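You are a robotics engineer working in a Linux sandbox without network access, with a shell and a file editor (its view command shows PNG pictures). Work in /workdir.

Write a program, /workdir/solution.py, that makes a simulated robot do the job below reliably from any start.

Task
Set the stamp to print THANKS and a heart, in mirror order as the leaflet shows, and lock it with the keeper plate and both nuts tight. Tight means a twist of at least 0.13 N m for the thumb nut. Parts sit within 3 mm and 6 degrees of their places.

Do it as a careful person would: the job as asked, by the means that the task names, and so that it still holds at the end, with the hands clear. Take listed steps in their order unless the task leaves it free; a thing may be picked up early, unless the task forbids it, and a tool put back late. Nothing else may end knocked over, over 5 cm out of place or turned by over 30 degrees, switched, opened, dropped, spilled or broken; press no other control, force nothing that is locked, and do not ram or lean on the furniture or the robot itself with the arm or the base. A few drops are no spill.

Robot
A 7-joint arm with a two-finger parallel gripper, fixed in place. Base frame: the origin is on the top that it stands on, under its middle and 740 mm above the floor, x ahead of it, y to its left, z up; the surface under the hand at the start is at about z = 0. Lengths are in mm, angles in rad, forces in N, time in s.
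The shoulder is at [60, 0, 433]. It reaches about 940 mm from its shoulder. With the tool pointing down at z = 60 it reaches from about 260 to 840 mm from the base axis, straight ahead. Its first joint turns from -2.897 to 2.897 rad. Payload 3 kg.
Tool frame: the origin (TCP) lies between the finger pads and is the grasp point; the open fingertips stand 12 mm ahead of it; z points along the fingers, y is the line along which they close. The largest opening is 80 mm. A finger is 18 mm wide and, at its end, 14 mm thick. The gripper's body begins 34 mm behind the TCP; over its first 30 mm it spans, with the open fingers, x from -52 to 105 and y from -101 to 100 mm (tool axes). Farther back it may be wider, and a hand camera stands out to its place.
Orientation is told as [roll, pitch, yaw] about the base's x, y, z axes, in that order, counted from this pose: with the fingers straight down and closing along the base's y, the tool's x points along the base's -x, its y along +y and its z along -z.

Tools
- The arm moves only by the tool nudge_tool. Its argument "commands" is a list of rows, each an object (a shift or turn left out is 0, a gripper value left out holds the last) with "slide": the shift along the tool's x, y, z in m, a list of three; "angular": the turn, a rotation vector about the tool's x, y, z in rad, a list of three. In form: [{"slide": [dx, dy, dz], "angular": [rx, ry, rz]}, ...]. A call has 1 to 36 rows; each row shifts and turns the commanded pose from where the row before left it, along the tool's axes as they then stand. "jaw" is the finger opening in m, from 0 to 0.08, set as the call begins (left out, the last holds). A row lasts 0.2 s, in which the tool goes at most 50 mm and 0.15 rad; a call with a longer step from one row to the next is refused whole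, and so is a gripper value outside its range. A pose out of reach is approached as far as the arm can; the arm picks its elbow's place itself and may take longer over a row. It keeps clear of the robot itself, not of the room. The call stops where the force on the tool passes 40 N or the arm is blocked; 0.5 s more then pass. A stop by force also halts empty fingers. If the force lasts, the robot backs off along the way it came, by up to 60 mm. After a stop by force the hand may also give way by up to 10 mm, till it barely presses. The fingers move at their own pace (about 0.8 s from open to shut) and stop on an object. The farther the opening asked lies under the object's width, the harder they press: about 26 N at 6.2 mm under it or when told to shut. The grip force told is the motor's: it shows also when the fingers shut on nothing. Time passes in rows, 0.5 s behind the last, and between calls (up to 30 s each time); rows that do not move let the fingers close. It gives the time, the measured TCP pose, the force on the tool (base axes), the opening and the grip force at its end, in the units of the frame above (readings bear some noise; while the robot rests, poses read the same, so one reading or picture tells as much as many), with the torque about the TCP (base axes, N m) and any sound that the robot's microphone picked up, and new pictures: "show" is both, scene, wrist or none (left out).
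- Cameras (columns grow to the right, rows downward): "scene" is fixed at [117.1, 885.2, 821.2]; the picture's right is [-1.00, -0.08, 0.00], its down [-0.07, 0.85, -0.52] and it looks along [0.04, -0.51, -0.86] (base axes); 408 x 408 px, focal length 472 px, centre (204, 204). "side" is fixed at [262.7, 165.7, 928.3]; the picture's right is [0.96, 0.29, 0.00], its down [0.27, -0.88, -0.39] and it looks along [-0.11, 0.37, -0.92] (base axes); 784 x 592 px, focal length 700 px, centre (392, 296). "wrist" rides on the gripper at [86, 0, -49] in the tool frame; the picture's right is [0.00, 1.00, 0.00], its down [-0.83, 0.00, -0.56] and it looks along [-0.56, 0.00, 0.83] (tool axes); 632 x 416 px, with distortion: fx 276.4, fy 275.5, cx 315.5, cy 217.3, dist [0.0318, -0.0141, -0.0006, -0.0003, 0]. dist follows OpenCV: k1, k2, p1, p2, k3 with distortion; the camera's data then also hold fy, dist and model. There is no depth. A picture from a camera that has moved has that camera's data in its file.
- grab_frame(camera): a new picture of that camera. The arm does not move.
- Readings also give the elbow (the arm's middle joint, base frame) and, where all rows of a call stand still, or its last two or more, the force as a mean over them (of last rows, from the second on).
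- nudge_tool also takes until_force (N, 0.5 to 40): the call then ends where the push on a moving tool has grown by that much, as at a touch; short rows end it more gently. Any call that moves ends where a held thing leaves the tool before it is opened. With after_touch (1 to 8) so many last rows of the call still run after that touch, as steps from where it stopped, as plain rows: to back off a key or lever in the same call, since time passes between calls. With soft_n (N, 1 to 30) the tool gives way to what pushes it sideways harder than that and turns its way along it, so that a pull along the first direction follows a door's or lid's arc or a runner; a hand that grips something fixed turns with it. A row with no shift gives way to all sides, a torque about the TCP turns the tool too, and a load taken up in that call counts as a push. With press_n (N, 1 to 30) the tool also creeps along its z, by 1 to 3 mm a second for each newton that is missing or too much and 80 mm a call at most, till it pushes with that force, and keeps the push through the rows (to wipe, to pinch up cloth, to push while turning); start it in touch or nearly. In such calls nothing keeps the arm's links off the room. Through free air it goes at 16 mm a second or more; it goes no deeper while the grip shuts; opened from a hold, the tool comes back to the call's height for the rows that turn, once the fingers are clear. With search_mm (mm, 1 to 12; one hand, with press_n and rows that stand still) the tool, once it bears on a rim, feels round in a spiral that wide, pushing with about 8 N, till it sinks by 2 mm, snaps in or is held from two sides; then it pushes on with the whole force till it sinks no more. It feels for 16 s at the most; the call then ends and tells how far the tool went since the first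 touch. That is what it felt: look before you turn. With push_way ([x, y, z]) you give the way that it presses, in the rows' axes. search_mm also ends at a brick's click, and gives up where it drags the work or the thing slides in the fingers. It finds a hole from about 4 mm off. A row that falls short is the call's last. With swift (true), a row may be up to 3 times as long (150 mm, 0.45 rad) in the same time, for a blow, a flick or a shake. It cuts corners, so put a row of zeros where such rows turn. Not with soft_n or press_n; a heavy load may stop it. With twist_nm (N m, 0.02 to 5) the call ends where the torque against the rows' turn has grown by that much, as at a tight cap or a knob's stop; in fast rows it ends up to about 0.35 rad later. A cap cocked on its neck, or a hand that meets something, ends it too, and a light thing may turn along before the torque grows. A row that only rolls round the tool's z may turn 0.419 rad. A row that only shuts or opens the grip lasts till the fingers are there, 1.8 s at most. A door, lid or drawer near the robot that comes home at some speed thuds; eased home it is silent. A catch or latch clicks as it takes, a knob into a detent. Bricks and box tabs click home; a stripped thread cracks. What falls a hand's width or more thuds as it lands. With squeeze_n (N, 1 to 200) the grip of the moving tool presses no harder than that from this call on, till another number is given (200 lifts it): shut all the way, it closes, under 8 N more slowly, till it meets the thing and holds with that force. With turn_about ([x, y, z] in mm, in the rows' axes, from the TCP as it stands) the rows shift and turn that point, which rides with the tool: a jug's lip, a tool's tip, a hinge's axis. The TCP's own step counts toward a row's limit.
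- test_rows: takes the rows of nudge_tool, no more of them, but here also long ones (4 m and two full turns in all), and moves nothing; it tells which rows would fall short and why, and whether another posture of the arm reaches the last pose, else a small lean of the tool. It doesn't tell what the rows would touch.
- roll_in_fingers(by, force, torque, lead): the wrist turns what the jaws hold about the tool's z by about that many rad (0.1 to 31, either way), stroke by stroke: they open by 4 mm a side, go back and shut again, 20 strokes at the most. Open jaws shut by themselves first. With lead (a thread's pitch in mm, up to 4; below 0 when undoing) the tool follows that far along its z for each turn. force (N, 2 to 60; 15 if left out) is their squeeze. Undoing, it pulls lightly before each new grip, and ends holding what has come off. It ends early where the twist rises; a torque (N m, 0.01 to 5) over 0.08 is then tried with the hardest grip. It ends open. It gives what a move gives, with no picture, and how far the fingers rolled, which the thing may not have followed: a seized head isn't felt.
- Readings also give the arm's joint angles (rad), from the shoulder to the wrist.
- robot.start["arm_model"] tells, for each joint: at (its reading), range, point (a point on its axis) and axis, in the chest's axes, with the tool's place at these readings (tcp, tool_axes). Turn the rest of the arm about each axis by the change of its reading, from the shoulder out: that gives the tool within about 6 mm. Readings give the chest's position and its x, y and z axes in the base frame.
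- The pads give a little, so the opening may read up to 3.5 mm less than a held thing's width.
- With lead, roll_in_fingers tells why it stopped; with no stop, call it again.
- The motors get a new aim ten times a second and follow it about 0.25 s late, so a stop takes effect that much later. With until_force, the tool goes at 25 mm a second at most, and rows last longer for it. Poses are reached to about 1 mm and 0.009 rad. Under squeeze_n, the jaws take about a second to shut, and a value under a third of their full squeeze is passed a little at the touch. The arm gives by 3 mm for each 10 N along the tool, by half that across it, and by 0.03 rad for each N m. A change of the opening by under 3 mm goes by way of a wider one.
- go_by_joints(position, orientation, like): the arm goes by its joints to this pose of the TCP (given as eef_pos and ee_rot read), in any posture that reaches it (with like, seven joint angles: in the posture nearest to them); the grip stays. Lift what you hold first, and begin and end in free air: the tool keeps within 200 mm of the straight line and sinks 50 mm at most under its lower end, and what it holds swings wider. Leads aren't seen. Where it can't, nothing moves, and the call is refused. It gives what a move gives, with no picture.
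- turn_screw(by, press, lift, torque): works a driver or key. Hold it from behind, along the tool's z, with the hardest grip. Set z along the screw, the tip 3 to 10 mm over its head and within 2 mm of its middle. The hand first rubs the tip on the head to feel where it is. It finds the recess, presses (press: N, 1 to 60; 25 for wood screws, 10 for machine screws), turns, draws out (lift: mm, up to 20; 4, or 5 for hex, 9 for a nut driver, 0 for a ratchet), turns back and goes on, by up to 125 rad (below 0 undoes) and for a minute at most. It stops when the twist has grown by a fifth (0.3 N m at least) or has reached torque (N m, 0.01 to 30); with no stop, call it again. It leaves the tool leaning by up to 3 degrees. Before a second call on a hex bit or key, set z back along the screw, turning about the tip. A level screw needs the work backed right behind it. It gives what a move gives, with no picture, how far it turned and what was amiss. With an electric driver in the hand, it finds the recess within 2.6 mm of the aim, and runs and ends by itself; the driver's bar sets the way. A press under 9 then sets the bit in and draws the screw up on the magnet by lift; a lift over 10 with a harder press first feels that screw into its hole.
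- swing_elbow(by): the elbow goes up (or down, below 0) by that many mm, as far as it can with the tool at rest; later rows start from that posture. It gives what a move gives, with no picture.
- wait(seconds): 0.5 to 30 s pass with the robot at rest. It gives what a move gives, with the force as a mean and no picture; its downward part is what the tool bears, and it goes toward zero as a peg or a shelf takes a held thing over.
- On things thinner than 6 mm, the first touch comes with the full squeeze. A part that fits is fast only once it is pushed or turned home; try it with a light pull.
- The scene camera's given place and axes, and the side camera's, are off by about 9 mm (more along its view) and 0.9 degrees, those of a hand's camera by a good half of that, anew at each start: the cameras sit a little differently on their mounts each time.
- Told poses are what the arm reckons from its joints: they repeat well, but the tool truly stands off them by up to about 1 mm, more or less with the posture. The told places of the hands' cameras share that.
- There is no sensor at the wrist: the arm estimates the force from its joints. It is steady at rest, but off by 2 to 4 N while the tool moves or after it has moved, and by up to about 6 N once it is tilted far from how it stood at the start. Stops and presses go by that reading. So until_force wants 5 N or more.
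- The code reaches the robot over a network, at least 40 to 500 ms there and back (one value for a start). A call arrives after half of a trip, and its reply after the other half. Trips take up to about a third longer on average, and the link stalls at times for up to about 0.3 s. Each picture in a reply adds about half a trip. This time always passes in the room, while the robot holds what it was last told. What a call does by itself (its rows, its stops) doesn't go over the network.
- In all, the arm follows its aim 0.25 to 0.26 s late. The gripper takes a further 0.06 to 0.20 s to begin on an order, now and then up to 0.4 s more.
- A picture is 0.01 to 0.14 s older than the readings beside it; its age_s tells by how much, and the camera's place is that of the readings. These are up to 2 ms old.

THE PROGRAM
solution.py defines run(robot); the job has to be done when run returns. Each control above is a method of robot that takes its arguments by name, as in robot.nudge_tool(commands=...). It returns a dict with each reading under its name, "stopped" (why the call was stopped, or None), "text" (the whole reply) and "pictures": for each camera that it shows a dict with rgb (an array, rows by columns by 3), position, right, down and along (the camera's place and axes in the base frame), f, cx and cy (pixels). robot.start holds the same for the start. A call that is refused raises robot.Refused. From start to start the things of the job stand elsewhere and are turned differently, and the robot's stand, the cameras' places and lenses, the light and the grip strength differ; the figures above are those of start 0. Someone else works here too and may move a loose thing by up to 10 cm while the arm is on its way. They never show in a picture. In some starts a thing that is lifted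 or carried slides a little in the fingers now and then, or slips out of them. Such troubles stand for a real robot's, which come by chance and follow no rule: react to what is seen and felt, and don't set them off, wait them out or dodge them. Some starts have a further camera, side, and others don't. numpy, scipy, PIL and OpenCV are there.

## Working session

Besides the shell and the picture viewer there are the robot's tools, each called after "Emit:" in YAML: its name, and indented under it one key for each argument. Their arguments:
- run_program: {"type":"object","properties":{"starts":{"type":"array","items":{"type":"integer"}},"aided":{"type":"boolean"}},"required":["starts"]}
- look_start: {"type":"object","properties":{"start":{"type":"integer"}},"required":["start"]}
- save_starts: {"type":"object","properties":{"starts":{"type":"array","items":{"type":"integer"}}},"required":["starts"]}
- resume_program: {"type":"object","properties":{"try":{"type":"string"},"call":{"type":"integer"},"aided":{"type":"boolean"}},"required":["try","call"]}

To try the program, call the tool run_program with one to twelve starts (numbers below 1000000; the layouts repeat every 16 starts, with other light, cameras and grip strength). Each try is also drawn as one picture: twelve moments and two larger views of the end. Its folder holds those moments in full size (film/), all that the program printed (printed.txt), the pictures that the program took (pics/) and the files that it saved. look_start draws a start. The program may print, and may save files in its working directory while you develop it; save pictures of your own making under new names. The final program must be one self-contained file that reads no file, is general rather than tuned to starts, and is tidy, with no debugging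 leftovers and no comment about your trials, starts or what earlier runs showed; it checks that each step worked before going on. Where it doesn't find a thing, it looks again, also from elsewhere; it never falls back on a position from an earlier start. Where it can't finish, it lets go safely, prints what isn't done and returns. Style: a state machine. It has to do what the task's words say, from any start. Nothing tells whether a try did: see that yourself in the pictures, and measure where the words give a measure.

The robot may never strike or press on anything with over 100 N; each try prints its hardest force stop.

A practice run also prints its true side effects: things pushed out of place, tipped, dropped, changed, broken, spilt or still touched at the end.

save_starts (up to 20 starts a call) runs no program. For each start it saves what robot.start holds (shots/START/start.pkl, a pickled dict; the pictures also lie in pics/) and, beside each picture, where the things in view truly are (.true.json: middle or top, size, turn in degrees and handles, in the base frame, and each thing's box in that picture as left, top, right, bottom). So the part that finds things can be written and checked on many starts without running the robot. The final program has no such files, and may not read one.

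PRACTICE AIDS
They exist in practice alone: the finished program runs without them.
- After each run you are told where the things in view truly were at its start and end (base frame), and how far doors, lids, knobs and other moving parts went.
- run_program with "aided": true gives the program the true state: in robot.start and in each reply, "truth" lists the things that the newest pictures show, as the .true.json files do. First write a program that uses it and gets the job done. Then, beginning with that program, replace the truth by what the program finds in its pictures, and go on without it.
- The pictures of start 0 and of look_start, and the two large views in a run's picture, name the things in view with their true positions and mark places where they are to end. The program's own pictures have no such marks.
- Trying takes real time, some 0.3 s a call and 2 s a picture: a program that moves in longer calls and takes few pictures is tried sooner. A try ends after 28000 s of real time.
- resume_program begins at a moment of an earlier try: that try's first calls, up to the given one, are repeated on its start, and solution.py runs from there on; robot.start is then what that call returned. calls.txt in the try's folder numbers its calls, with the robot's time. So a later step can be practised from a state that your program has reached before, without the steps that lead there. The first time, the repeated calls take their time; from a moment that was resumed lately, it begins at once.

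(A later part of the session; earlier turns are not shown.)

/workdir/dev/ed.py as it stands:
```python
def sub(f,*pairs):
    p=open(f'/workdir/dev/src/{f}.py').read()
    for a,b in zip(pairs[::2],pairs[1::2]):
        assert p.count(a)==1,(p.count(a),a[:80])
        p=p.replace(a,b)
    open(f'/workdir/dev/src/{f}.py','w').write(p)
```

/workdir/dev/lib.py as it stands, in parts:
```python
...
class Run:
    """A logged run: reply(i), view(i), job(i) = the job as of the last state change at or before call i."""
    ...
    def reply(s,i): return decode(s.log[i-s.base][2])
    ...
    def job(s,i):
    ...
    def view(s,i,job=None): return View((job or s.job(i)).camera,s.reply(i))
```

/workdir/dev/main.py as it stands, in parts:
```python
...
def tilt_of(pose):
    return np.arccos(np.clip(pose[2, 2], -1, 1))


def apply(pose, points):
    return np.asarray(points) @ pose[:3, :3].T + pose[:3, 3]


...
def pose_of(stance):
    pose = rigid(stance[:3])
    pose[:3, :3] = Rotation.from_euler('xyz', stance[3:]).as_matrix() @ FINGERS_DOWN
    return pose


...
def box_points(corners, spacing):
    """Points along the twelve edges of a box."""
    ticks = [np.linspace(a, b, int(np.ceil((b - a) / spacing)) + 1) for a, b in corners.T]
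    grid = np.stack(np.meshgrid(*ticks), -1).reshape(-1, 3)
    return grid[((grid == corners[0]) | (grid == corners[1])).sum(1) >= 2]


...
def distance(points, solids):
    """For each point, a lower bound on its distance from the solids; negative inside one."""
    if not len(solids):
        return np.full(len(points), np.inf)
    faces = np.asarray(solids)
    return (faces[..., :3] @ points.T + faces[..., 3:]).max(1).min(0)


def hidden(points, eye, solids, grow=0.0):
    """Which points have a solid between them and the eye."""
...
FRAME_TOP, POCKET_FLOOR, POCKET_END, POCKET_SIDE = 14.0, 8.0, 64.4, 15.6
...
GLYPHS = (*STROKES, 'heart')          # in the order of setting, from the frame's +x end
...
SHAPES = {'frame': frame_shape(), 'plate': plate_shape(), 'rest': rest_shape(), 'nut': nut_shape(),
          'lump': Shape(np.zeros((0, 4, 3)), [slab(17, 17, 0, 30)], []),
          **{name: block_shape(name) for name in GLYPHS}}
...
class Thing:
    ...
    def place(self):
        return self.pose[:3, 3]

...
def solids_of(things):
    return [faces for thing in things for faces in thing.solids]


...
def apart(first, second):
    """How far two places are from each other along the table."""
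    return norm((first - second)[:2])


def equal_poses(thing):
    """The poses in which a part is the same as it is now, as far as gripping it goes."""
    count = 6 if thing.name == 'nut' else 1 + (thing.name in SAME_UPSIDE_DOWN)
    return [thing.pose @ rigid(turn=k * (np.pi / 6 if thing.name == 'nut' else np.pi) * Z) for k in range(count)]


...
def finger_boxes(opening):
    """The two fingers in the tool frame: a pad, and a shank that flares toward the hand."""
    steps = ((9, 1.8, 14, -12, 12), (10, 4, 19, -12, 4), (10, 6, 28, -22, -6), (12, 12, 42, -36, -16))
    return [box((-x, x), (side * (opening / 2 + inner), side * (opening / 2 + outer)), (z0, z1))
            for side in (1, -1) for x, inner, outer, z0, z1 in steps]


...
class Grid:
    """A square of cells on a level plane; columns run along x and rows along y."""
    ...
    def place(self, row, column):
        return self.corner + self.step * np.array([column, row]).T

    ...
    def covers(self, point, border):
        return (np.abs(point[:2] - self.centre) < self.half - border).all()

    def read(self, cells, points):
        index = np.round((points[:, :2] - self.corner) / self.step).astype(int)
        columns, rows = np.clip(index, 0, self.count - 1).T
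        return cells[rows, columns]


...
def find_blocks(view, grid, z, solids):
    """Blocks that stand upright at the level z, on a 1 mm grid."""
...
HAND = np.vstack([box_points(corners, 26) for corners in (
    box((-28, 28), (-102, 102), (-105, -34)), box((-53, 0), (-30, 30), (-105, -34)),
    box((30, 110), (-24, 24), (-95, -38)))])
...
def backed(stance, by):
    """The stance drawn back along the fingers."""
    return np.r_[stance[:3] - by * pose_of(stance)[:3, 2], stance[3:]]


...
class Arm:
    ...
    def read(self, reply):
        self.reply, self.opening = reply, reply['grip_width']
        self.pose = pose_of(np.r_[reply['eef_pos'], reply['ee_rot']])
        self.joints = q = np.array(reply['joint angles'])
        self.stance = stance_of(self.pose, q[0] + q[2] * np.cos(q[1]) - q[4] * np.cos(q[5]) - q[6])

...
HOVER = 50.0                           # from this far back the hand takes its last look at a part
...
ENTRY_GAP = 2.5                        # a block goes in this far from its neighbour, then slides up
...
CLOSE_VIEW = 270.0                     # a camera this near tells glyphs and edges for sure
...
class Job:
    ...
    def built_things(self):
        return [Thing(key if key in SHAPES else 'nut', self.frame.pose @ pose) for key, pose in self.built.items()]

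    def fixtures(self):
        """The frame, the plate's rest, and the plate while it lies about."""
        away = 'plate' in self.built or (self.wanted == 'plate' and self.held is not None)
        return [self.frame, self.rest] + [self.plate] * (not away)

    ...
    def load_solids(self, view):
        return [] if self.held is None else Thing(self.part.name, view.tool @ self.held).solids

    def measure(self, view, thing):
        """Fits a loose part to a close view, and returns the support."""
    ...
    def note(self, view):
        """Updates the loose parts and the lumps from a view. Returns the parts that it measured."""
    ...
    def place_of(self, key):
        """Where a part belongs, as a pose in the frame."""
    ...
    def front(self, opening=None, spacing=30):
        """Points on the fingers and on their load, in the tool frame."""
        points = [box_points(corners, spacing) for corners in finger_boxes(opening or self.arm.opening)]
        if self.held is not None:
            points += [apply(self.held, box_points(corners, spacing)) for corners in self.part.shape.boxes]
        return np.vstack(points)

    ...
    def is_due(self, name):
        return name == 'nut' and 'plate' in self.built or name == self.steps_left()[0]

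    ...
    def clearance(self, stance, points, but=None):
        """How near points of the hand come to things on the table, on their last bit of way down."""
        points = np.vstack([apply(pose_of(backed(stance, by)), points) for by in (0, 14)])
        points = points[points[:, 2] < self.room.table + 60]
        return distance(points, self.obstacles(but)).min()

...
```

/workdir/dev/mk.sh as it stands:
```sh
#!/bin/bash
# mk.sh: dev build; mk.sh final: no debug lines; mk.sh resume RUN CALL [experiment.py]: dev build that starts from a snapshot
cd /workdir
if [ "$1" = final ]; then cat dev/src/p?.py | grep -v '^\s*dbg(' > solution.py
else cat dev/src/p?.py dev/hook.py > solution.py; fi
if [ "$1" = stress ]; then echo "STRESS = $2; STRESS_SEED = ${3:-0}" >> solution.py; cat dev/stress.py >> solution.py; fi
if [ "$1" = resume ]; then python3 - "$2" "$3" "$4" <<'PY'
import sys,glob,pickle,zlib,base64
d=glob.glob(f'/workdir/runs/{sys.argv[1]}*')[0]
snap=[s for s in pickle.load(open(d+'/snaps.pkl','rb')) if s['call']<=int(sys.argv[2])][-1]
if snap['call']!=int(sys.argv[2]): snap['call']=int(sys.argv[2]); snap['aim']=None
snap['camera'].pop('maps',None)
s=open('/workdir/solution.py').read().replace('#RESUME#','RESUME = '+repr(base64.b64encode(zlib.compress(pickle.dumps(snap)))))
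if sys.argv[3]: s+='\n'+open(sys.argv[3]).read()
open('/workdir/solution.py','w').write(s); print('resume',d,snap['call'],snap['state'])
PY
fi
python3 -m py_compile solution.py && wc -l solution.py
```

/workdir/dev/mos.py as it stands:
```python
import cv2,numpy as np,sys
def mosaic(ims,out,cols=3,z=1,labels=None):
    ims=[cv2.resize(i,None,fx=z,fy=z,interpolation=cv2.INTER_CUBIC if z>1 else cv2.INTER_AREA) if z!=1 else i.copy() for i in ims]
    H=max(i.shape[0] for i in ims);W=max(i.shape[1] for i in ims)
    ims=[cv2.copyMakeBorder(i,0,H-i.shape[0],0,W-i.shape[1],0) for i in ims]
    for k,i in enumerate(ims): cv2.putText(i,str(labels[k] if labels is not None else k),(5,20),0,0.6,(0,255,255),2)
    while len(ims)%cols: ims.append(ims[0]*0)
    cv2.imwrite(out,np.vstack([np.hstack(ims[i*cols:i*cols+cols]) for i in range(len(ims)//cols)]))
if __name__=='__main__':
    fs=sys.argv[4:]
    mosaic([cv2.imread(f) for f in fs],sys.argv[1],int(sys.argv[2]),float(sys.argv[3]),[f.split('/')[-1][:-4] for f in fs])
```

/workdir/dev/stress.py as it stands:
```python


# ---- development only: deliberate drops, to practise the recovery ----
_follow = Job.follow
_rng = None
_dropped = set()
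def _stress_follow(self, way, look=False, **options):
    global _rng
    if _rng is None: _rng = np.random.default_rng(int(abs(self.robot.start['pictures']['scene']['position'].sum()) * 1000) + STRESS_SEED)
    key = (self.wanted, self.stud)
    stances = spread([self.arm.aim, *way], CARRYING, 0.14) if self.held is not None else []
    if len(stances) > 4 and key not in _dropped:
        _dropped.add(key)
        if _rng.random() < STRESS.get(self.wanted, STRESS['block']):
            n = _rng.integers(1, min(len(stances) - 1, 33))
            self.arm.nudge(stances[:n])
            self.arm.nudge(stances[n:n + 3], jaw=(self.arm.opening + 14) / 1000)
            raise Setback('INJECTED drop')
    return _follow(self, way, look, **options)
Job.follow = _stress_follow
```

View /tmp/a.png

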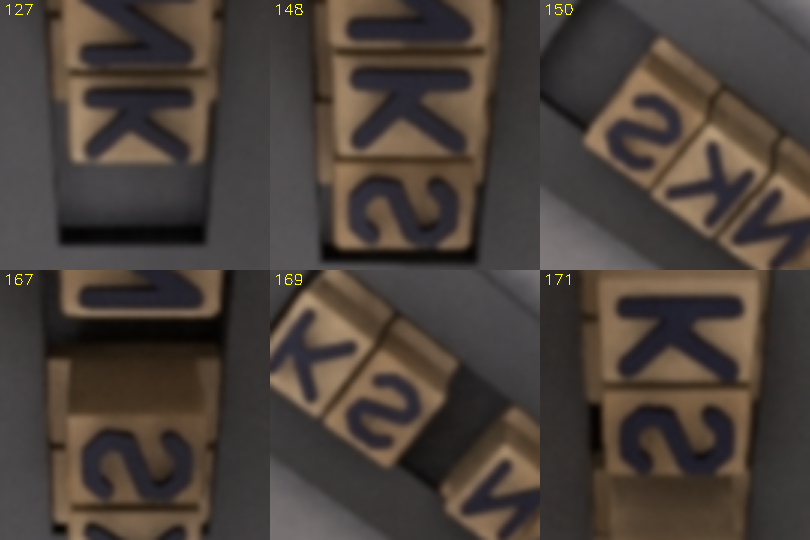

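```bash
cd /workdir; sed -n 1,341p dev/src/p1.py | grep -v '^$' | sed -n 1,275p
```

```text
"""Set a stamp to print THANKS and a heart, and lock it with its keeper plate and thumb nuts.
Lengths are in mm, angles in rad. A *pose* is a 4 x 4 rigid transform. A *stance* is a tool pose
written as [x, y, z, roll, pitch, yaw], with the yaw unwrapped into the range of the last joint.
"""
import itertools
from dataclasses import dataclass, field, replace
from enum import Enum, auto
import cv2
import numpy as np
from numpy.linalg import inv, norm
from scipy.optimize import least_squares
from scipy.spatial import ConvexHull
from scipy.spatial.transform import Rotation
# ---------------------------------------------------------------------------------------------
# Geometry
# ---------------------------------------------------------------------------------------------
X, Y, Z = np.eye(3)
FINGERS_DOWN = np.diag([-1.0, 1.0, -1.0])
FLIP = np.diag([-1.0, -1.0, 1.0, 1.0])                # half a turn about z
def rigid(shift=(0, 0, 0), turn=(0, 0, 0)):
    pose = np.eye(4)
    pose[:3, :3] = cv2.Rodrigues(np.array(turn, float))[0]
    pose[:3, 3] = shift
    return pose
def upright(x, y, z, yaw):
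    return rigid((x, y, z), yaw * Z)
def twist_of(pose):
    """The shift and the rotation vector of a pose, as six numbers."""
    return np.r_[pose[:3, 3], Rotation.from_matrix(pose[:3, :3]).as_rotvec()]
def yaw_of(pose):
    return np.arctan2(pose[1, 0], pose[0, 0])
def tilt_of(pose):
    return np.arccos(np.clip(pose[2, 2], -1, 1))
def apply(pose, points):
    return np.asarray(points) @ pose[:3, :3].T + pose[:3, 3]
def wrap(angle):
    return (angle + np.pi) % (2 * np.pi) - np.pi
def heading(yaw):
    return np.array([np.cos(yaw), np.sin(yaw), 0.0])
def pose_of(stance):
    pose = rigid(stance[:3])
    pose[:3, :3] = Rotation.from_euler('xyz', stance[3:]).as_matrix() @ FINGERS_DOWN
    return pose
def box(xs, ys, zs):
    """A box as its lowest and its highest corner."""
    return np.sort(np.array([xs, ys, zs], float), axis=1).T
def slab(half_x, half_y, z0, z1, x=0.0, y=0.0):
    return box((x - half_x, x + half_x), (y - half_y, y + half_y), (z0, z1))
def box_points(corners, spacing):
    """Points along the twelve edges of a box."""
    ticks = [np.linspace(a, b, int(np.ceil((b - a) / spacing)) + 1) for a, b in corners.T]
    grid = np.stack(np.meshgrid(*ticks), -1).reshape(-1, 3)
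    return grid[((grid == corners[0]) | (grid == corners[1])).sum(1) >= 2]
def solid(pose, corners):
    """A posed box as a convex solid: one row (normal, offset) for each face."""
    faces = np.r_[np.c_[np.eye(3), -corners[1]], np.c_[-np.eye(3), corners[0]]]
    return faces @ inv(pose)
def distance(points, solids):
    """For each point, a lower bound on its distance from the solids; negative inside one."""
    if not len(solids):
        return np.full(len(points), np.inf)
    faces = np.asarray(solids)
    return (faces[..., :3] @ points.T + faces[..., 3:]).max(1).min(0)
def hidden(points, eye, solids, grow=0.0):
    """Which points have a solid between them and the eye."""
    out = np.zeros(len(points), bool)
    for faces in solids:
        at_eye = (faces[:, :3] @ eye + faces[:, 3] - grow)[:, None]
        slope = faces[:, :3] @ (points - eye).T
        cross = -at_eye / np.where(np.abs(slope) < 1e-9, 1e-9, slope)
        enter = np.where(slope <= -1e-9, cross, 0).max(0, initial=0)
        leave = np.where(slope > -1e-9, cross, 1).min(0, initial=1)
        out |= enter < leave
    return out
# ---------------------------------------------------------------------------------------------
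# The parts. Each has its origin in the middle of its underside.
# ---------------------------------------------------------------------------------------------
FRAME_TOP, POCKET_FLOOR, POCKET_END, POCKET_SIDE = 14.0, 8.0, 64.4, 15.6
STUD_X, STUD_TOP = 100.0, 28.5
PLATE_THICK, REST_TOP = 5.0, 12.0
BLOCK_LONG, BLOCK_FACE, BLOCK_TOP, GLYPH_LEVEL = 18.0, 23.4, 25.0, 24.0
NUT_HIGH = 11.0
NUT_OVER = rigid(NUT_HIGH * Z, np.pi * X)          # turns a nut over
LEAFLET_WIDTH, LEAFLET_LEAN = 420.0, np.radians(30)
STROKES = {
    'T': [[(-5.7, 7.2), (5.7, 7.2)], [(0, 7.2), (0, -7.2)]],
    'H': [[(-5.4, -7.2), (-5.4, 7.2)], [(5.4, -7.2), (5.4, 7.2)], [(-5.4, 0), (5.4, 0)]],
    'A': [[(-5.4, -7.2), (0, 7.2), (5.4, -7.2)], [(-3.6, -3), (3.6, -3)]],
    'N': [[(-5.4, 7.2), (-5.4, -7.2), (5.4, 7.2), (5.4, -7.2)]],
    'K': [[(5.4, -7.2), (5.4, 7.2)], [(-5, 7.2), (5.4, -1.2)], [(1.5, 1.5), (-5.4, -7.2)]],
    'S': [[(-5.2, 5.2), (-2.5, 7.2), (2.5, 7.2), (5.3, 5), (5, 1.7), (-5, -1.7), (-5.3, -5),
           (-2.5, -7.2), (2.5, -7.2), (5.2, -5.2)]],
}
GLYPHS = (*STROKES, 'heart')          # in the order of setting, from the frame's +x end
SAME_UPSIDE_DOWN = ('H', 'N', 'S')
INK_SCALE, INK_MIDDLE = 10, 160       # pixels per mm, and the middle, of a drawn glyph
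def draw_glyph(name):
    ink = np.zeros((2 * INK_MIDDLE + 1,) * 2, np.uint8)
    def pixels(points):
        return np.round(np.array(points) * INK_SCALE + INK_MIDDLE).astype(np.int32)
    if name == 'heart':
        for lobe in pixels([(-3.3, 2.8), (3.3, 2.8)]):
            cv2.circle(ink, lobe.tolist(), round(4.1 * INK_SCALE), 255, -1)
        cv2.fillConvexPoly(ink, pixels([(-6.4, 0.1), (0, 3), (6.4, 0.1), (0, -7.4)]), 255)
    else:
        cv2.polylines(ink, [pixels(line) for line in STROKES[name]], False, 255, 3 * INK_SCALE)
    return ink
def edges(points, along, first, second):
    """Edge samples: point, direction, and two normals that must both face the camera."""
    return np.stack(np.broadcast_arrays(points, along, first, second), 1).astype(float)
def rectangle(half_x, half_y, z, spacing):
    """Points on a level rectangle, and the outward normal at each."""
    points, normals = [], []
    for out, reach, span in ((X, half_x, half_y), (Y, half_y, half_x)):
        count = int(np.ceil(2 * span / spacing))
        ticks = np.linspace(-span + 1.5, span - 1.5, count)[:, None] * np.cross(Z, out)
        for side in (1, -1):
            points.append(side * reach * out + ticks + z * Z)
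            normals.append(np.tile(side * out, (count, 1)))
    return np.vstack(points), np.vstack(normals)
def circle(radius, z, count, x=0.0):
    normals = np.array([heading(a) for a in np.arange(count) * 2 * np.pi / count])
    return radius * normals + (x, 0, z), normals
def step_edges(outline, drop, inward=False):
    """The rim of a wall that falls from an outline, and the wall's foot."""
    points, normals = outline
    wall = -normals if inward else normals
    along = np.cross(Z, normals)
    return np.vstack([edges(points, along, Z, -wall), edges(points, along, Z, wall),
                      edges(points - drop * Z, along, wall, wall)])
def box_edges(corners, spacing):
    """The twelve edges of a box, each as a crease and as an outline seen from either face."""
    out = []
    for a, b in itertools.combinations(range(3), 2):
        c = 3 - a - b
        low, high = corners[:, c]
        ticks = np.linspace(low + 1.5, high - 1.5, int(np.ceil((high - low) / spacing)))
        for i, j in itertools.product((0, 1), repeat=2):
            points = np.zeros((len(ticks), 3))
            points[:, a], points[:, b], points[:, c] = corners[i, a], corners[j, b], ticks
            first, second = (2 * i - 1) * np.eye(3)[a], (2 * j - 1) * np.eye(3)[b]
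            for s, t in ((1, -1), (-1, 1), (1, 1)):
                out.append(edges(points, np.eye(3)[c], s * first, t * second))
    return np.vstack(out)
@dataclass(eq=False)
class Shape:
    edges: np.ndarray
    boxes: list                        # the room that it takes
    opaque: list                       # boxes that hide its own edges
    hulls: tuple = ()                  # the corners of the convex pieces that make its silhouette
    pinches: tuple = ()                # boxes that the pads can press on
    rounding: float = 0.0              # by how much its edges seem to wander with the light
def frame_shape():
    lines = [step_edges(rectangle(120, 34, FRAME_TOP, 6), FRAME_TOP),
             step_edges(rectangle(POCKET_END, POCKET_SIDE, FRAME_TOP, 5),
                        FRAME_TOP - POCKET_FLOOR, inward=True)]
    studs = [slab(3, 3, FRAME_TOP, STUD_TOP, x) for x in (STUD_X, -STUD_X)]
    return Shape(np.vstack(lines), [slab(120, 34, 0, FRAME_TOP), *studs], studs)
def plate_shape():
    lines = [step_edges(rectangle(116, 22, PLATE_THICK, 6), PLATE_THICK),
             step_edges(rectangle(64.7, 11.8, PLATE_THICK, 5), PLATE_THICK, inward=True)]
    for x in (STUD_X, -STUD_X):
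        points, normals = circle(3.6, PLATE_THICK, 10, x)
        lines.append(edges(points, np.cross(Z, normals), Z, Z))
    bars = [slab(116, 5.1, 0, PLATE_THICK, y=y) for y in (16.9, -16.9)]
    ends = [slab(25.6, 22, 0, PLATE_THICK, x) for x in (90.4, -90.4)]
    return Shape(np.vstack(lines), bars + ends, bars + ends, pinches=[slab(116, 21.7, 0, PLATE_THICK), *bars])
def block_shape(name):
    boxes = [slab(8.8, 10.85, 0.2, BLOCK_FACE - 0.15), slab(8.8, 14.85, 0.2, 5.8)]
    lines = np.vstack([box_edges(corners, 2.0) for corners in boxes])
    points, along, first, second = lines.transpose(1, 0, 2)
    far_rim = (points[:, 2] > 23) & (second[:, 2] > 0) & ((first * points).sum(1) < 0)
    second[far_rim] -= first[far_rim]                # the glyph hides it at a low angle
    underside = (points[:, 2] < 0.3) & (along[:, 1] > 0)
    lines = [lines[(np.abs(points[:, 1]) > 11.5) | (points[:, 2] > 6.5) | underside]]
    for contour in cv2.findContours(draw_glyph(name), cv2.RETR_LIST, cv2.CHAIN_APPROX_NONE)[0]:
        ring = np.c_[(contour[:, 0] - INK_MIDDLE) / INK_SCALE, np.zeros(len(contour))]
        along = np.roll(ring, -6, 0) - np.roll(ring, 6, 0)
        ring, along = ring[::15], (along / norm(along, axis=1)[:, None])[::15]
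        out = np.cross(Z, along)
        lines += [edges(ring + BLOCK_FACE * Z, along, Z, out), edges(ring + BLOCK_TOP * Z, along, Z, -out)]
    return Shape(np.vstack(lines), [slab(9, 11, 0, BLOCK_TOP), slab(9, 15, 0, 6)], boxes,
                 [box_points(corners, 999) for corners in boxes],
                 [slab(8.85, 14.85, 0.15, 5.8), slab(8.85, 10.85, 0.15, BLOCK_TOP - 0.15)])
def nut_shape():
    """The nut's outline from any side: the rings of its chamfers, its flanks and its hole."""
    slopes = ((0, -9), (9, -9), (9, 0), (9, 9), (0, 9))
    lines = []
    for side in (1, -1):
        rings = ((9.65, 0), (10.35 - side / 4, 1), (10.35 + side / 4, NUT_HIGH - 1), (9.65, NUT_HIGH))
        for (radius, z), faces in zip(rings, itertools.pairwise(slopes)):
            points, normals = circle(radius, z, 38)
            below, above = (out * normals + up * Z for out, up in faces)
            lines.append(edges(points, np.cross(Z, normals), side * below, -side * above))
        for z in (3, NUT_HIGH / 2, NUT_HIGH - 3):
            points, normals = circle(10.6, z, 24)
            ahead = 0.15 * side * np.cross(Z, normals)
            lines.append(edges(points, Z, ahead + normals, ahead - normals))
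        points, normals = circle(3.3, NUT_HIGH / 2 + side * 4.6, 18)
        lines.append(edges(points, np.cross(Z, normals), -0.3 * side * Z - normals, side * Z + normals / 4))
        points, normals = circle(3.85, NUT_HIGH / 2 + side * 5.4, 18)
        lines.append(edges(points, np.cross(Z, normals), 0.3 * side * Z - normals, 0.3 * side * Z + normals))
    return Shape(np.vstack(lines), [slab(11, 11, 0, NUT_HIGH)], [],
                 [np.vstack([circle(10.4, z, 16)[0] for z in (0.3, NUT_HIGH - 0.3)])],
                 [slab(10.2, 10.2, 0.15, NUT_HIGH - 0.15)], rounding=0.7)
def rest_shape():
    bars = [slab(84, 7, 0, REST_TOP), slab(7, 30, 0, REST_TOP, 78), slab(7, 30, 0, REST_TOP, -78)]
    return Shape(np.zeros((0, 4, 3)), bars, [])
SHAPES = {'frame': frame_shape(), 'plate': plate_shape(), 'rest': rest_shape(), 'nut': nut_shape(),
          'lump': Shape(np.zeros((0, 4, 3)), [slab(17, 17, 0, 30)], []),
          **{name: block_shape(name) for name in GLYPHS}}
@dataclass(eq=False)
class Thing:
    name: str
    pose: np.ndarray
    scores: dict = field(default_factory=dict)     # how much it looked like each kind of part
    seen_from: float = np.inf                      # distance of the camera that gave the scores
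    measured: bool = False                         # its model was fitted to a close view
    @property
    def shape(self):
        return SHAPES[self.name]
    @property
    def place(self):
        return self.pose[:3, 3]
    @property
    def middle(self):
        return apply(self.pose, (np.min(self.shape.boxes, (0, 1)) + np.max(self.shape.boxes, (0, 1))) / 2)
    @property
    def corners(self):
        return apply(self.pose, np.vstack([box_points(corners, 999) for corners in self.shape.pinches]))
    @property
    def solids(self):
        return [solid(self.pose, corners) for corners in self.shape.boxes]
def solids_of(things):
    return [faces for thing in things for faces in thing.solids]
def grown(solids, by):
    return [faces - (0, 0, 0, by) for faces in solids]
def apart(first, second):
    """How far two places are from each other along the table."""
    return norm((first - second)[:2])
def equal_poses(thing):
    """The poses in which a part is the same as it is now, as far as gripping it goes."""
    count = 6 if thing.name == 'nut' else 1 + (thing.name in SAME_UPSIDE_DOWN)
    return [thing.pose @ rigid(turn=k * (np.pi / 6 if thing.name == 'nut' else np.pi) * Z) for k in range(count)]
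def leaflet_solid(pose, left, right):
    """A leaflet's stand. The pose lies on its bottom edge, with y pointing behind it."""
    faces = [(1, 0, 0, -right), (-1, 0, 0, left), (0, 1, 0, -198), (0, 0, 1, -268), (0, 0, -1, -50),
             (0, -np.cos(LEAFLET_LEAN), np.sin(LEAFLET_LEAN), 0)]
    return np.array(faces) @ inv(pose)
def finger_boxes(opening):
    """The two fingers in the tool frame: a pad, and a shank that flares toward the hand."""
    steps = ((9, 1.8, 14, -12, 12), (10, 4, 19, -12, 4), (10, 6, 28, -22, -6), (12, 12, 42, -36, -16))
    return [box((-x, x), (side * (opening / 2 + inner), side * (opening / 2 + outer)), (z0, z1))
            for side in (1, -1) for x, inner, outer, z0, z1 in steps]
```

```bash
cd /workdir/dev; cat > /tmp/e.py <<'EOF'
import sys; sys.path.insert(0,'/workdir/dev')
from ed import sub
sub('p1','''import itertools
''','''import functools
import itertools
''','''            for side in (1, -1) for x, inner, outer, z0, z1 in steps]
''','''            for side in (1, -1) for x, inner, outer, z0, z1 in steps]


@functools.cache
def finger_points(opening, spacing):
    return np.vstack([box_points(corners, spacing) for corners in finger_boxes(opening)])
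''')
sub('p4',
'''SNUG = 0.6 ''','''SNUG = 1.2 ''',
'''        points = [box_points(corners, spacing) for corners in finger_boxes(opening or self.arm.opening)]
''','''        points = [finger_points(opening or self.arm.opening, spacing)]
''',
# measure with neighbours
'''    def measure(self, view, thing):
        """Fits a loose part to a close view, and returns the support."""
        level = tilt_of(thing.pose) < 1e-3
        others = solids_of(t for t in self.fixtures() + self.built_things() if t is not thing) + self.load_solids(view)
''','''    def measure(self, view, thing, found=()):
        """Fits a loose part to a close view, among the things found in it; returns the support."""
        level = tilt_of(thing.pose) < 1e-3
        beside = [t for t in found if t.name != 'lump' and 16 < apart(t.middle, thing.middle) < 40]
        others = solids_of(t for t in self.fixtures() + self.built_things() + beside if t is not thing) \\
            + self.load_solids(view)
''',
'''            stands_clear = not hidden(thing.place[None] + Z, view.eye, solids_of(self.fixtures()))[0]
            if thing.name != 'lump' and thing.seen_from < CLOSE_VIEW and stands_clear:
                support[thing] = self.measure(view, thing)
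''','''            stands_clear = not hidden(thing.place[None] + Z, view.eye, solids_of(self.fixtures()))[0]
            if thing.name != 'lump' and thing.seen_from < CLOSE_VIEW and (stands_clear or self.in_pocket(thing)):
                support[thing] = self.measure(view, thing, found)
''',
'''self.measure(view, old) if old.measured else 0''','''self.measure(view, old, found) if old.measured else 0''',
'''        found = [thing for thing in found if thing.name not in self.built and grid.covers(thing.place, 18)]
''','''        raised_up = find_blocks(view, Grid(self.frame.place, 85, 1), level + POCKET_FLOOR, screens)
        found = [t for t in found if not self.in_pocket(t)] + [t for t in raised_up if self.in_pocket(t)]
        found = [thing for thing in found if thing.name not in self.built and grid.covers(thing.place, 18)]
''',
'''    def warm_solids(self):''','''    def in_pocket(self, thing):
        return (np.abs(apply(inv(self.frame.pose), thing.place)[:2]) < (POCKET_END, POCKET_SIDE)).all()

    def strays(self):
        """Parts that lie on the open frame without being built in, in the order to take them off."""
        axis = apply(self.frame.pose, np.linspace((-POCKET_END, 0, 20), (POCKET_END, 0, 20), 17))
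        parts = sorted((t for t in self.loose if t.measured), key=lambda t: t.middle @ self.frame.pose[:3, 0])
        return [t for t in [self.plate, *parts] if 'plate' not in self.built and distance(axis, t.solids).min() < 20]

    def warm_solids(self):''',
'''        self.wanted, self.stud = (step, None) if step in SHAPES else ('nut', step)
        if step in GLYPHS:
            entry = [apply(self.frame.pose, box_points(corners, 4) + self.place_of(step)[:3, 3] + (-ENTRY_GAP, 0, z))
                     for corners in SHAPES[step].boxes for z in (0, 5, 10)]
            self.wanted = next((thing.name for thing in [self.plate, *self.loose] if thing.name != step
                                and distance(np.vstack(entry), thing.solids).min() < 0), step)
''','''        first = next((thing.name for thing in self.strays()), step)
        self.wanted, self.stud = (first, None) if step in SHAPES else ('nut', step)
''',
'''        if not grip.direct or not self.is_due(part.name):
''','''        if not grip.direct or not self.is_due(part.name) or set(self.strays()) - {part}:
''',
# room for the grip
'''    def grip_options(self, part, only_direct=False):
        """The grips that have room, best first; last of all those that use up the safety margin."""
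        options, hands, tight = [], {}, []
''','''    def has_room(self, grip, part, margin):
        """Whether the open hand gets down round a part, and then shuts on no other part."""
        hand = np.vstack([finger_points(grip.opening, 5), HAND])
        shut = apply(pose_of(grip.stance), finger_points(grip.width - 3.6, 5))
        others = solids_of(thing for thing in self.built_things() + self.loose if thing is not part)
        return min(self.clearance(grip.stance, hand, part), distance(shut, others).min()) > margin

    def grip_options(self, part, only_direct=False):
        """The grips that have room, best first; last of all those that use up the safety margin."""
        options, tight = [], []
''',
'''            if grip.opening not in hands:
                hands[grip.opening] = self.front(grip.opening), np.vstack([self.front(grip.opening, 5), HAND])
            coarse, fine = hands[grip.opening]
            slack = self.room.slack(stance, coarse)
''','''            fingers = finger_points(grip.opening, 30)
            slack = self.room.slack(stance, fingers)
''',
'''backed(stance, HOVER), coarse))
            if slack < 0:
                tight.append((cost - slack, grip, fine))
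            elif self.clearance(stance, fine, part) > 1.5:
                yield grip
        for _, grip, fine in sorted(tight, key=lambda option: option[0]) * (not only_direct):
            if self.clearance(grip.stance, fine, part) > 1.5:
''','''backed(stance, HOVER), fingers))
            if slack < 0:
                tight.append((cost - slack, grip))
            elif self.has_room(grip, part, 1.5):
                yield grip
        for _, grip in sorted(tight, key=lambda option: option[0]) * (not only_direct):
            if self.has_room(grip, part, 1.5):
''',
'''        fine = np.vstack([self.front(grip.opening, 5), HAND])
        for pose in equal_poses(part):''','''        for pose in equal_poses(part):''',
'''and self.clearance(now.stance, fine, part) > 0.8 \\''','''and self.has_room(now, part, 0.8) \\''',
)
EOF
python /tmp/e.py; cat > /tmp/t.py <<'EOF'
import sys; sys.path.insert(0,'/workdir/dev')
from lib import *
R=Run('029_start27')
j=R.job(150); j.arm.read(R.reply(150)); print('strays',[t.name for t in j.strays()])
S=[t for t in j.loose if t.name=='S'][0]
for g in itertools.islice(j.grip_options(S),4): print(g.stance,g.direct,g.cost)
for c in (169,171,173,175,177,179):
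    j=R.job(169); t=time.time()
    m=j.note(R.view(c,j)); print(c,[(t.name,apply(inv(j.frame.pose),t.place).round(1).tolist(),bool(t.measured)) for t in j.strays()],round(time.time()-t,1))
EOF
python /tmp/t.py | grep -v "lumps\|measure nut"
```

```text
strays ['S']
[510.82 305.79  28.53   0.     0.    -0.09] True 0.5859375
[510.82 305.79  28.53   0.     0.     3.05] True 0.5859375
[510.82 305.79  28.53   0.     0.    -0.09] True 1.6859375
[510.82 305.79  28.53   0.     0.     3.05] True 1.6859375
   measure K [496.8  306.53   7.53] 175.34 0.0 0.97
   measure S [516.1  304.94   7.53] 175.91 0.0 0.98
   measure S [516.06 304.93   7.53] -4.22 0.0 0.96
169 [('K', [-52.4, 0.1, 8.0], True), ('S', [-33.1, 0.2, 8.0], True)] 0.5
   measure K [497.63 306.69   7.53] 175.08 0.0 0.93
   measure S [516.77 305.15   7.53] 175.55 0.0 0.92
   measure S [516.83 305.15   7.53] -4.36 0.0 0.9
171 [('K', [-51.6, 0.3, 8.0], True), ('S', [-32.4, 0.4, 8.0], True)] 0.3
   measure K [497.5  306.77   7.53] 174.87 0.0 0.95
   measure S [516.58 305.1    7.53] 175.34 0.0 0.96
   measure S [516.58 305.1    7.53] -4.69 0.0 0.94
173 [('K', [-51.8, 0.4, 8.0], True), ('S', [-32.6, 0.4, 8.0], True)] 0.2
   measure K [497.28 306.93   7.53] 174.71 0.0 0.93
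   measure S [516.5  305.5    7.53] -4.45 0.0 0.94
   measure S [516.52 305.5    7.53] -4.66 0.0 0.94
175 [('K', [-52.0, 0.5, 8.0], True), ('S', [-32.7, 0.8, 8.0], True)] 0.2
   measure K [496.89 307.14   7.53] 174.65 0.0 0.95
   measure S [516.15 305.55   7.53] 175.35 0.0 0.85
   measure S [516.05 305.55   7.53] -4.71 0.0 0.85
177 [('K', [-52.4, 0.7, 8.0], True), ('S', [-33.1, 0.8, 8.0], True)] 0.2
   measure S [516.5  305.96   7.53] 177.47 0.0 0.87
   measure K [497.25 307.6    7.53] 175.24 0.0 0.93
   measure S [516.18 305.88   7.53] -5.41 0.0 0.73
179 [('K', [-52.1, 1.2, 8.0], True), ('S', [-32.8, 1.2, 8.0], True)] 0.2
```

```bash
cd /workdir; dev/mk.sh
```

```text
2298 solution.py
```

Emit:
run_program:
  starts: [30,33,34,35,36,37,39,43]

```text
start 30: the program ran to its end; ended at 880 s after 529 calls; force stops 0; side effects: none; picture: runs/030_start30/film.png
truly, at the start (base frame, mm): stamp frame middle [574.0, 249.0, 14.0], turned 5.0 degrees; letter t block middle [402.0, 267.0, 13.0], turned -155.0 degrees; letter h block middle [765.0, 193.0, 13.0], turned 61.0 degrees; letter a block middle [768.0, 135.0, 13.0], turned -125.0 degrees; letter n block middle [720.0, 97.0, 13.0], turned -161.0 degrees; letter k block middle [440.0, 348.0, 13.0], turned -114.0 degrees; letter s block middle [708.0, 155.0, 13.0], turned -167.0 degrees; heart block middle [344.0, 350.0, 13.0], turned 156.0 degrees; keeper plate middle [560.0, 116.0, 15.0], turned 2.0 degrees; thumb nut middle [357.0, 242.0, 6.0], turned -169.0 degrees; thumb nut middle [659.0, 325.0, 6.0], turned -122.0 degrees; leaflet middle [585.0, 495.0, 133.0], turned 1.0 degrees; tall diamond tile middle [240.0, 329.0, 11.0], turned 5.0 degrees; low diamond tile middle [240.0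, 249.0, 7.0], turned -7.0 degrees; plate rest middle [560.0, 116.0, 6.0], turned 2.0 degrees; tall diamond tile middle [240.0, 169.0, 11.0], turned 2.0 degrees
truly, at the end (base frame, mm): stamp frame middle [576.0, 249.0, 14.0], turned 4.0 degrees; letter t block middle [631.0, 253.0, 21.0], turned 4.0 degrees; letter h block middle [613.0, 252.0, 21.0], turned 4.0 degrees; letter a block middle [595.0, 250.0, 21.0], turned 4.0 degrees; letter n block middle [577.0, 249.0, 21.0], turned -176.0 degrees; letter k block middle [559.0, 248.0, 21.0], turned 4.0 degrees; letter s block middle [541.0, 247.0, 21.0], turned 4.0 degrees; heart block middle [522.0, 245.0, 21.0], turned 4.0 degrees; keeper plate middle [576.0, 249.0, 16.0], turned 4.0 degrees; thumb nut middle [476.0, 242.0, 24.0], turned 144.0 degrees; thumb nut middle [676.0, 256.0, 24.0], turned -163.0 degrees; plate rest middle [556.0, 116.0, 6.0], turned 1.0 degrees; leaflet middle [585.0, 495.0, 133.0], turned 1.0 degrees; low diamond tile middle [240.0, 249.0, 7.0], turned -7.0 degrees; tall diamond tile middle [240.0, 329.0, 11.0], turned 5.0 degrees; tall diamond tile middle [240.0, 169.0, 11.0], turned 2.0 degrees
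SET_BLOCK (T): stopped in row 27: the held thing left the tool; the commanded pose is now the measured one
PUT_ASIDE (T): stopped in row 16: the held thing left the tool; the commanded pose is now the measured one
PUT_ASIDE (heart): stopped in row 14: the held thing left the tool; the commanded pose is now the measured one
Twist on the first nut: about 0.31 N m
Twist on the second nut: about 0.22 N m
The stamp is set and locked.

start 33: the program ran to its end; ended at 873 s after 553 calls; force stops 0; side effects: none; picture: runs/030_start33/film.png
truly, at the start (base frame, mm): stamp frame middle [347.0, 314.0, 14.0], turned -1.0 degrees; letter t block middle [55.0, 478.0, 13.0], turned -177.0 degrees; letter h block middle [306.0, 102.0, 13.0], turned -112.0 degrees; letter a block middle [163.0, 390.0, 13.0], turned 40.0 degrees; letter n block middle [443.0, 67.0, 13.0], turned 151.0 degrees; letter k block middle [338.0, 386.0, 13.0], turned -47.0 degrees; letter s block middle [579.0, 265.0, 13.0], turned -158.0 degrees; heart block middle [256.0, 396.0, 13.0], turned 113.0 degrees; keeper plate middle [343.0, 217.0, 15.0], turned 3.0 degrees; thumb nut middle [146.0, 297.0, 6.0], turned 129.0 degrees; thumb nut middle [503.0, 344.0, 6.0], turned 102.0 degrees; plate rest middle [343.0, 217.0, 6.0], turned 3.0 degrees; leaflet middle [364.0, 546.0, 133.0], turned 2.0 degrees
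truly, at the end (base frame, mm): stamp frame middle [349.0, 310.0, 14.0], turned 0.0 degrees; letter t block middle [404.0, 311.0, 21.0], turned 0.0 degrees; letter h block middle [386.0, 310.0, 21.0], turned 180.0 degrees; letter a block middle [368.0, 311.0, 21.0], turned 0.0 degrees; letter n block middle [350.0, 311.0, 21.0], turned 0.0 degrees; letter k block middle [332.0, 311.0, 21.0], turned 0.0 degrees; letter s block middle [314.0, 311.0, 21.0], turned 180.0 degrees; heart block middle [295.0, 311.0, 21.0], turned 0.0 degrees; keeper plate middle [349.0, 311.0, 16.0], turned 0.0 degrees; thumb nut middle [249.0, 311.0, 24.0], turned 102.0 degrees; thumb nut middle [449.0, 310.0, 24.0], turned 73.0 degrees; plate rest middle [343.0, 217.0, 6.0], turned 3.0 degrees; leaflet middle [364.0, 546.0, 133.0], turned 2.0 degrees; low diamond tile middle [-10.0, 299.0, 7.0], turned -7.0 degrees; tall diamond tile middle [-10.0, 379.0, 11.0], turned 5.0 degrees; tall diamond tile middle [-10.0, 219.0, 11.0], turned 2.0 degrees
PUT_ASIDE (K): stopped in row 9: the held thing left the tool; the commanded pose is now the measured one
Twist on the first nut: about 0.29 N m
Twist on the second nut: about 0.33 N m
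The stamp is set and locked.

start 34: the program ran to its end; ended at 973 s after 618 calls; force stops 0; side effects: none; picture: runs/030_start34/film.png
truly, at the start (base frame, mm): stamp frame middle [158.0, 600.0, 14.0], turned -131.0 degrees; letter t block middle [241.0, 556.0, 13.0], turned -173.0 degrees; letter h block middle [310.0, 734.0, 13.0], turned -26.0 degrees; letter a block middle [41.0, 433.0, 13.0], turned -29.0 degrees; letter n block middle [460.0, 638.0, 13.0], turned 47.0 degrees; letter k block middle [-49.0, 389.0, 13.0], turned 9.0 degrees; letter s block middle [245.0, 802.0, 13.0], turned -144.0 degrees; heart block middle [-178.0, 432.0, 13.0], turned 4.0 degrees; keeper plate middle [297.0, 470.0, 15.0], turned 28.0 degrees; thumb nut middle [183.0, 314.0, 6.0], turned 31.0 degrees; thumb nut middle [294.0, 610.0, 6.0], turned 128.0 degrees; plate rest middle [297.0, 470.0, 6.0], turned 28.0 degrees; leaflet middle [-24.0, 683.0, 133.0], turned 52.0 degrees
truly, at the end (base frame, mm): stamp frame middle [159.0, 599.0, 14.0], turned -131.0 degrees; letter t block middle [195.0, 641.0, 21.0], turned 49.0 degrees; letter h block middle [183.0, 627.0, 21.0], turned 49.0 degrees; letter a block middle [171.0, 613.0, 21.0], turned 49.0 degrees; letter n block middle [159.0, 600.0, 21.0], turned 49.0 degrees; letter k block middle [147.0, 586.0, 21.0], turned 49.0 degrees; letter s block middle [136.0, 572.0, 21.0], turned -131.0 degrees; heart block middle [123.0, 558.0, 21.0], turned 49.0 degrees; keeper plate middle [159.0, 600.0, 16.0], turned 49.0 degrees; thumb nut middle [93.0, 523.0, 24.0], turned 14.0 degrees; thumb nut middle [224.0, 675.0, 24.0], turned 88.0 degrees; leaflet middle [-24.0, 683.0, 133.0],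 turned 52.0 degrees; plate rest middle [298.0, 470.0, 6.0], turned 28.0 degrees; tall diamond tile middle [-134.0, 332.0, 11.0], turned 50.0 degrees; low diamond tile middle [-77.0, 275.0, 7.0], turned 38.0 degrees; tall diamond tile middle [-21.0, 218.0, 11.0], turned 47.0 degrees
Twist on the first nut: about 0.22 N m
Twist on the second nut: about 0.24 N m
The stamp is set and locked.

start 35: the program ran to its end; ended at 840 s after 492 calls; force stops 0; side effects: none; picture: runs/030_start35/film.png
truly, at the start (base frame, mm): stamp frame middle [143.0, 507.0, 14.0], turned 42.0 degrees; letter t block middle [41.0, 533.0, 13.0], turned -180.0 degrees; letter h block middle [391.0, 646.0, 13.0], turned -44.0 degrees; letter a block middle [91.0, 578.0, 13.0], turned 70.0 degrees; letter n block middle [313.0, 340.0, 13.0], turned 70.0 degrees; letter k block middle [-62.0, 420.0, 13.0], turned 164.0 degrees; letter s block middle [247.0, 681.0, 13.0], turned -140.0 degrees; heart block middle [-24.0, 463.0, 13.0], turned 39.0 degrees; keeper plate middle [263.0, 486.0, 15.0], turned 39.0 degrees; thumb nut middle [340.0, 406.0, 6.0], turned 139.0 degrees; thumb nut middle [129.0, 632.0, 6.0], turned 128.0 degrees; plate rest middle [263.0, 486.0, 6.0], turned 39.0 degrees
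truly, at the end (base frame, mm): stamp frame middle [143.0, 507.0, 14.0], turned 41.0 degrees; letter t block middle [184.0, 543.0, 21.0], turned 41.0 degrees; letter h block middle [170.0, 531.0, 21.0], turned -139.0 degrees; letter a block middle [157.0, 519.0, 21.0], turned 41.0 degrees; letter n block middle [143.0, 507.0, 21.0], turned 41.0 degrees; letter k block middle [130.0, 496.0, 21.0], turned 41.0 degrees; letter s block middle [116.0, 484.0, 21.0], turned -139.0 degrees; heart block middle [103.0, 472.0, 21.0], turned 41.0 degrees; keeper plate middle [142.0, 507.0, 16.0], turned 41.0 degrees; thumb nut middle [68.0, 441.0, 24.0], turned 124.0 degrees; thumb nut middle [218.0, 573.0, 24.0], turned 82.0 degrees; plate rest middle [262.0, 486.0, 6.0], turned 39.0 degrees; leaflet middle [-7.0, 709.0, 133.0], turned 52.0 degrees; low diamond tile middle [-77.0, 275.0, 7.0], turned 38.0 degrees; tall diamond tile middle [-21.0, 218.0, 11.0], turned 47.0 degrees
Twist on the first nut: about 0.33 N m
Twist on the second nut: about 0.31 N m
The stamp is set and locked.

start 36: the program ran to its end; ended at 858 s after 518 calls; force stops 0; side effects: none; picture: runs/030_start36/film.png
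truly, at the start (base frame, mm): stamp frame middle [32.0, 437.0, 14.0], turned 46.0 degrees; letter t block middle [-325.0, 448.0, 13.0], turned -48.0 degrees; letter h block middle [194.0, 573.0, 13.0], turned 34.0 degrees; letter a block middle [-83.0, 440.0, 13.0], turned 18.0 degrees; letter n block middle [252.0, 517.0, 13.0], turned 23.0 degrees; letter k block middle [-108.0, 259.0, 13.0], turned 15.0 degrees; letter s block middle [121.0, 563.0, 13.0], turned -119.0 degrees; heart block middle [33.0, 535.0, 13.0], turned -166.0 degrees; keeper plate middle [119.0, 367.0, 15.0], turned 46.0 degrees; thumb nut middle [-159.0, 334.0, 6.0], turned 20.0 degrees; thumb nut middle [254.0, 417.0, 6.0], turned -65.0 degrees; leaflet middle [-85.0, 665.0, 133.0], turned 49.0 degrees; plate rest middle [119.0, 367.0, 6.0], turned 46.0 degrees; tall diamond tile middle [-275.0, 261.0, 11.0], turned 50.0 degrees; low diamond tile middle [-219.0, 204.0, 7.0], turned 38.0 degrees; tall diamond tile middle [-162.0, 148.0, 11.0], turned 47.0 degrees
truly, at the end (base frame, mm): stamp frame middle [34.0, 436.0, 14.0], turned 46.0 degrees; letter t block middle [72.0, 476.0, 21.0], turned 46.0 degrees; letter h block middle [60.0, 463.0, 21.0], turned -134.0 degrees; letter a block middle [47.0, 450.0, 21.0], turned 46.0 degrees; letter n block middle [35.0, 437.0, 21.0], turned 46.0 degrees; letter k block middle [22.0, 424.0, 21.0], turned 46.0 degrees; letter s block middle [10.0, 412.0, 21.0], turned -134.0 degrees; heart block middle [-4.0, 398.0, 21.0], turned 46.0 degrees; keeper plate middle [35.0, 437.0, 16.0], turned 46.0 degrees; thumb nut middle [104.0, 508.0, 24.0], turned -8.0 degrees; thumb nut middle [-36.0, 365.0, 24.0], turned -78.0 degrees; plate rest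 middle [120.0, 366.0, 6.0], turned 46.0 degrees; leaflet middle [-85.0, 665.0, 133.0], turned 49.0 degrees; low diamond tile middle [-219.0, 204.0, 7.0], turned 38.0 degrees; tall diamond tile middle [-162.0, 148.0, 11.0], turned 47.0 degrees; tall diamond tile middle [-275.0, 261.0, 11.0], turned 50.0 degrees
Twist on the first nut: about 0.29 N m
Twist on the second nut: about 0.18 N m
The stamp is set and locked.

start 37: the program ran to its end; ended at 957 s after 576 calls; force stops 0; side effects: none; picture: runs/030_start37/film.png
truly, at the start (base frame, mm): stamp frame middle [46.0, 396.0, 14.0], turned 40.0 degrees; letter t block middle [-37.0, 253.0, 13.0], turned 125.0 degrees; letter h block middle [84.0, 559.0, 13.0], turned 173.0 degrees; letter a block middle [32.0, 502.0, 13.0], turned 128.0 degrees; letter n block middle [142.0, 576.0, 13.0], turned 42.0 degrees; letter k block middle [203.0, 235.0, 13.0], turned -129.0 degrees; letter s block middle [315.0, 370.0, 13.0], turned 165.0 degrees; heart block middle [-18.0, 448.0, 13.0], turned -23.0 degrees; keeper plate middle [165.0, 344.0, 15.0], turned 43.0 degrees; thumb nut middle [-92.0, 277.0, 6.0], turned 74.0 degrees; thumb nut middle [215.0, 503.0, 6.0], turned -5.0 degrees; leaflet middle [-120.0, 587.0, 133.0], turned 44.0 degrees; plate rest middle [165.0, 344.0, 6.0], turned 43.0 degrees
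truly, at the end (base frame, mm): stamp frame middle [49.0, 397.0, 14.0], turned 40.0 degrees; letter t block middle [91.0, 433.0, 21.0], turned 40.0 degrees; letter h block middle [77.0, 421.0, 21.0], turned 40.0 degrees; letter a block middle [63.0, 410.0, 21.0], turned 40.0 degrees; letter n block middle [49.0, 398.0, 21.0], turned -140.0 degrees; letter k block middle [35.0, 386.0, 21.0], turned 40.0 degrees; letter s block middle [21.0, 375.0, 21.0], turned 40.0 degrees; heart block middle [7.0, 363.0, 21.0], turned 40.0 degrees; keeper plate middle [49.0, 398.0, 16.0], turned 40.0 degrees; thumb nut middle [-28.0, 333.0, 24.0], turned 20.0 degrees; thumb nut middle [125.0, 461.0, 24.0], turned -15.0 degrees; plate rest middle [165.0, 345.0, 6.0], turned 43.0 degrees; leaflet middle [-120.0, 587.0, 133.0], turned 44.0 degrees; tall diamond tile middle [-240.0, 226.0, 11.0], turned 50.0 degrees
PUT_ASIDE (T): stopped in row 1: the held thing left the tool; the commanded pose is now the measured one
Twist on the first nut: about 0.27 N m
Twist on the second nut: about 0.23 N m
The stamp is set and locked.

start 39: the program ran to its end; ended at 779 s after 513 calls; force stops 0; side effects: none; picture: runs/030_start39/film.png
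truly, at the start (base frame, mm): stamp frame middle [107.0, 461.0, 14.0], turned 48.0 degrees; letter t block middle [-32.0, 365.0, 13.0], turned 96.0 degrees; letter h block middle [238.0, 661.0, 13.0], turned -145.0 degrees; letter a block middle [72.0, 539.0, 13.0], turned -39.0 degrees; letter n block middle [251.0, 501.0, 13.0], turned -158.0 degrees; letter k block middle [-118.0, 401.0, 13.0], turned -119.0 degrees; letter s block middle [306.0, 353.0, 13.0], turned -81.0 degrees; heart block middle [-117.0, 295.0, 13.0], turned 151.0 degrees; keeper plate middle [87.0, 309.0, 15.0], turned 46.0 degrees; thumb nut middle [118.0, 611.0, 6.0], turned 161.0 degrees; thumb nut middle [216.0, 619.0, 6.0], turned -131.0 degrees; plate rest middle [87.0, 309.0, 6.0], turned 46.0 degrees; leaflet middle [-22.0, 674.0, 133.0], turned 41.0 degrees
truly, at the end (base frame, mm): stamp frame middle [109.0, 463.0, 14.0], turned 48.0 degrees; letter t block middle [145.0, 504.0, 21.0], turned 48.0 degrees; letter h block middle [134.0, 491.0, 21.0], turned -132.0 degrees; letter a block middle [122.0, 477.0, 21.0], turned 48.0 degrees; letter n block middle [110.0, 464.0, 21.0], turned 48.0 degrees; letter k block middle [98.0, 450.0, 21.0], turned 48.0 degrees; letter s block middle [86.0, 437.0, 21.0], turned -132.0 degrees; heart block middle [72.0, 422.0, 21.0], turned 48.0 degrees; keeper plate middle [109.0, 463.0, 16.0], turned 48.0 degrees; thumb nut middle [43.0, 388.0, 24.0], turned 136.0 degrees; thumb nut middle [176.0, 537.0, 24.0], turned -142.0 degrees; plate rest middle [87.0, 309.0, 6.0], turned 46.0 degrees; leaflet middle [-22.0, 674.0, 133.0], turned 41.0 degrees
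SET_NUT (nut): stopped in row 7: the held thing left the tool; the commanded pose is now the measured one
Twist on the first nut: about 0.46 N m
Twist on the second nut: about 0.43 N m
The stamp is set and locked.

start 43: the program ran to its end; ended at 410 s after 232 calls; force stops 0; side effects: none; picture: runs/030_start43/film.png
truly, at the start (base frame, mm): stamp frame middle [549.0, 304.0, 14.0], turned -5.0 degrees; letter t block middle [451.0, 405.0, 13.0], turned -64.0 degrees; letter h block middle [763.0, 226.0, 13.0], turned -68.0 degrees; letter a block middle [505.0, 380.0, 13.0], turned -71.0 degrees; letter n block middle [821.0, 291.0, 13.0], turned 45.0 degrees; letter k block middle [388.0, 310.0, 13.0], turned -37.0 degrees; letter s block middle [685.0, 28.0, 13.0], turned 51.0 degrees; heart block middle [276.0, 357.0, 13.0], turned 95.0 degrees; keeper plate middle [550.0, 187.0, 15.0], turned -4.0 degrees; thumb nut middle [349.0, 190.0, 6.0], turned -1.0 degrees; thumb nut middle [721.0, 345.0, 6.0], turned -130.0 degrees
truly, at the end (base frame, mm): stamp frame middle [550.0, 304.0, 14.0], turned -5.0 degrees; letter t block middle [605.0, 299.0, 21.0], turned -5.0 degrees; letter h block middle [587.0, 301.0, 21.0], turned 175.0 degrees; letter a block middle [569.0, 303.0, 21.0], turned -5.0 degrees; letter n block middle [551.0, 304.0, 21.0], turned -5.0 degrees; letter k block middle [533.0, 305.0, 21.0], turned -5.0 degrees; letter s block middle [515.0, 306.0, 21.0], turned 175.0 degrees; heart block middle [492.0, 302.0, 26.0], turned -5.0 degrees; keeper plate middle [550.0, 187.0, 15.0], turned -4.0 degrees; thumb nut middle [349.0, 190.0, 6.0], turned -1.0 degrees; thumb nut middle [721.0, 345.0, 6.0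], turned -130.0 degrees
SET_BLOCK (heart): the part has slid too far in the fingers
APPROACH (heart): no grip has room
APPROACH (heart): no grip has room
APPROACH (heart): no grip has room
APPROACH (heart): no grip has room
APPROACH (heart): no grip has room
APPROACH (heart): no grip has room
APPROACH (heart): no grip has room
APPROACH (heart): no grip has room
APPROACH (heart): no grip has room
APPROACH (heart): no grip has room
APPROACH (heart): no grip has room
APPROACH (heart): no grip has room
APPROACH (heart): no grip has room
APPROACH (heart): no grip has room
APPROACH (heart): no grip has room
APPROACH (heart): no grip has room
APPROACH (heart): no grip has room
APPROACH (heart): no grip has room
APPROACH (heart): no grip has room
Not done: the heart block, the plate, the first nut, the second nut
```

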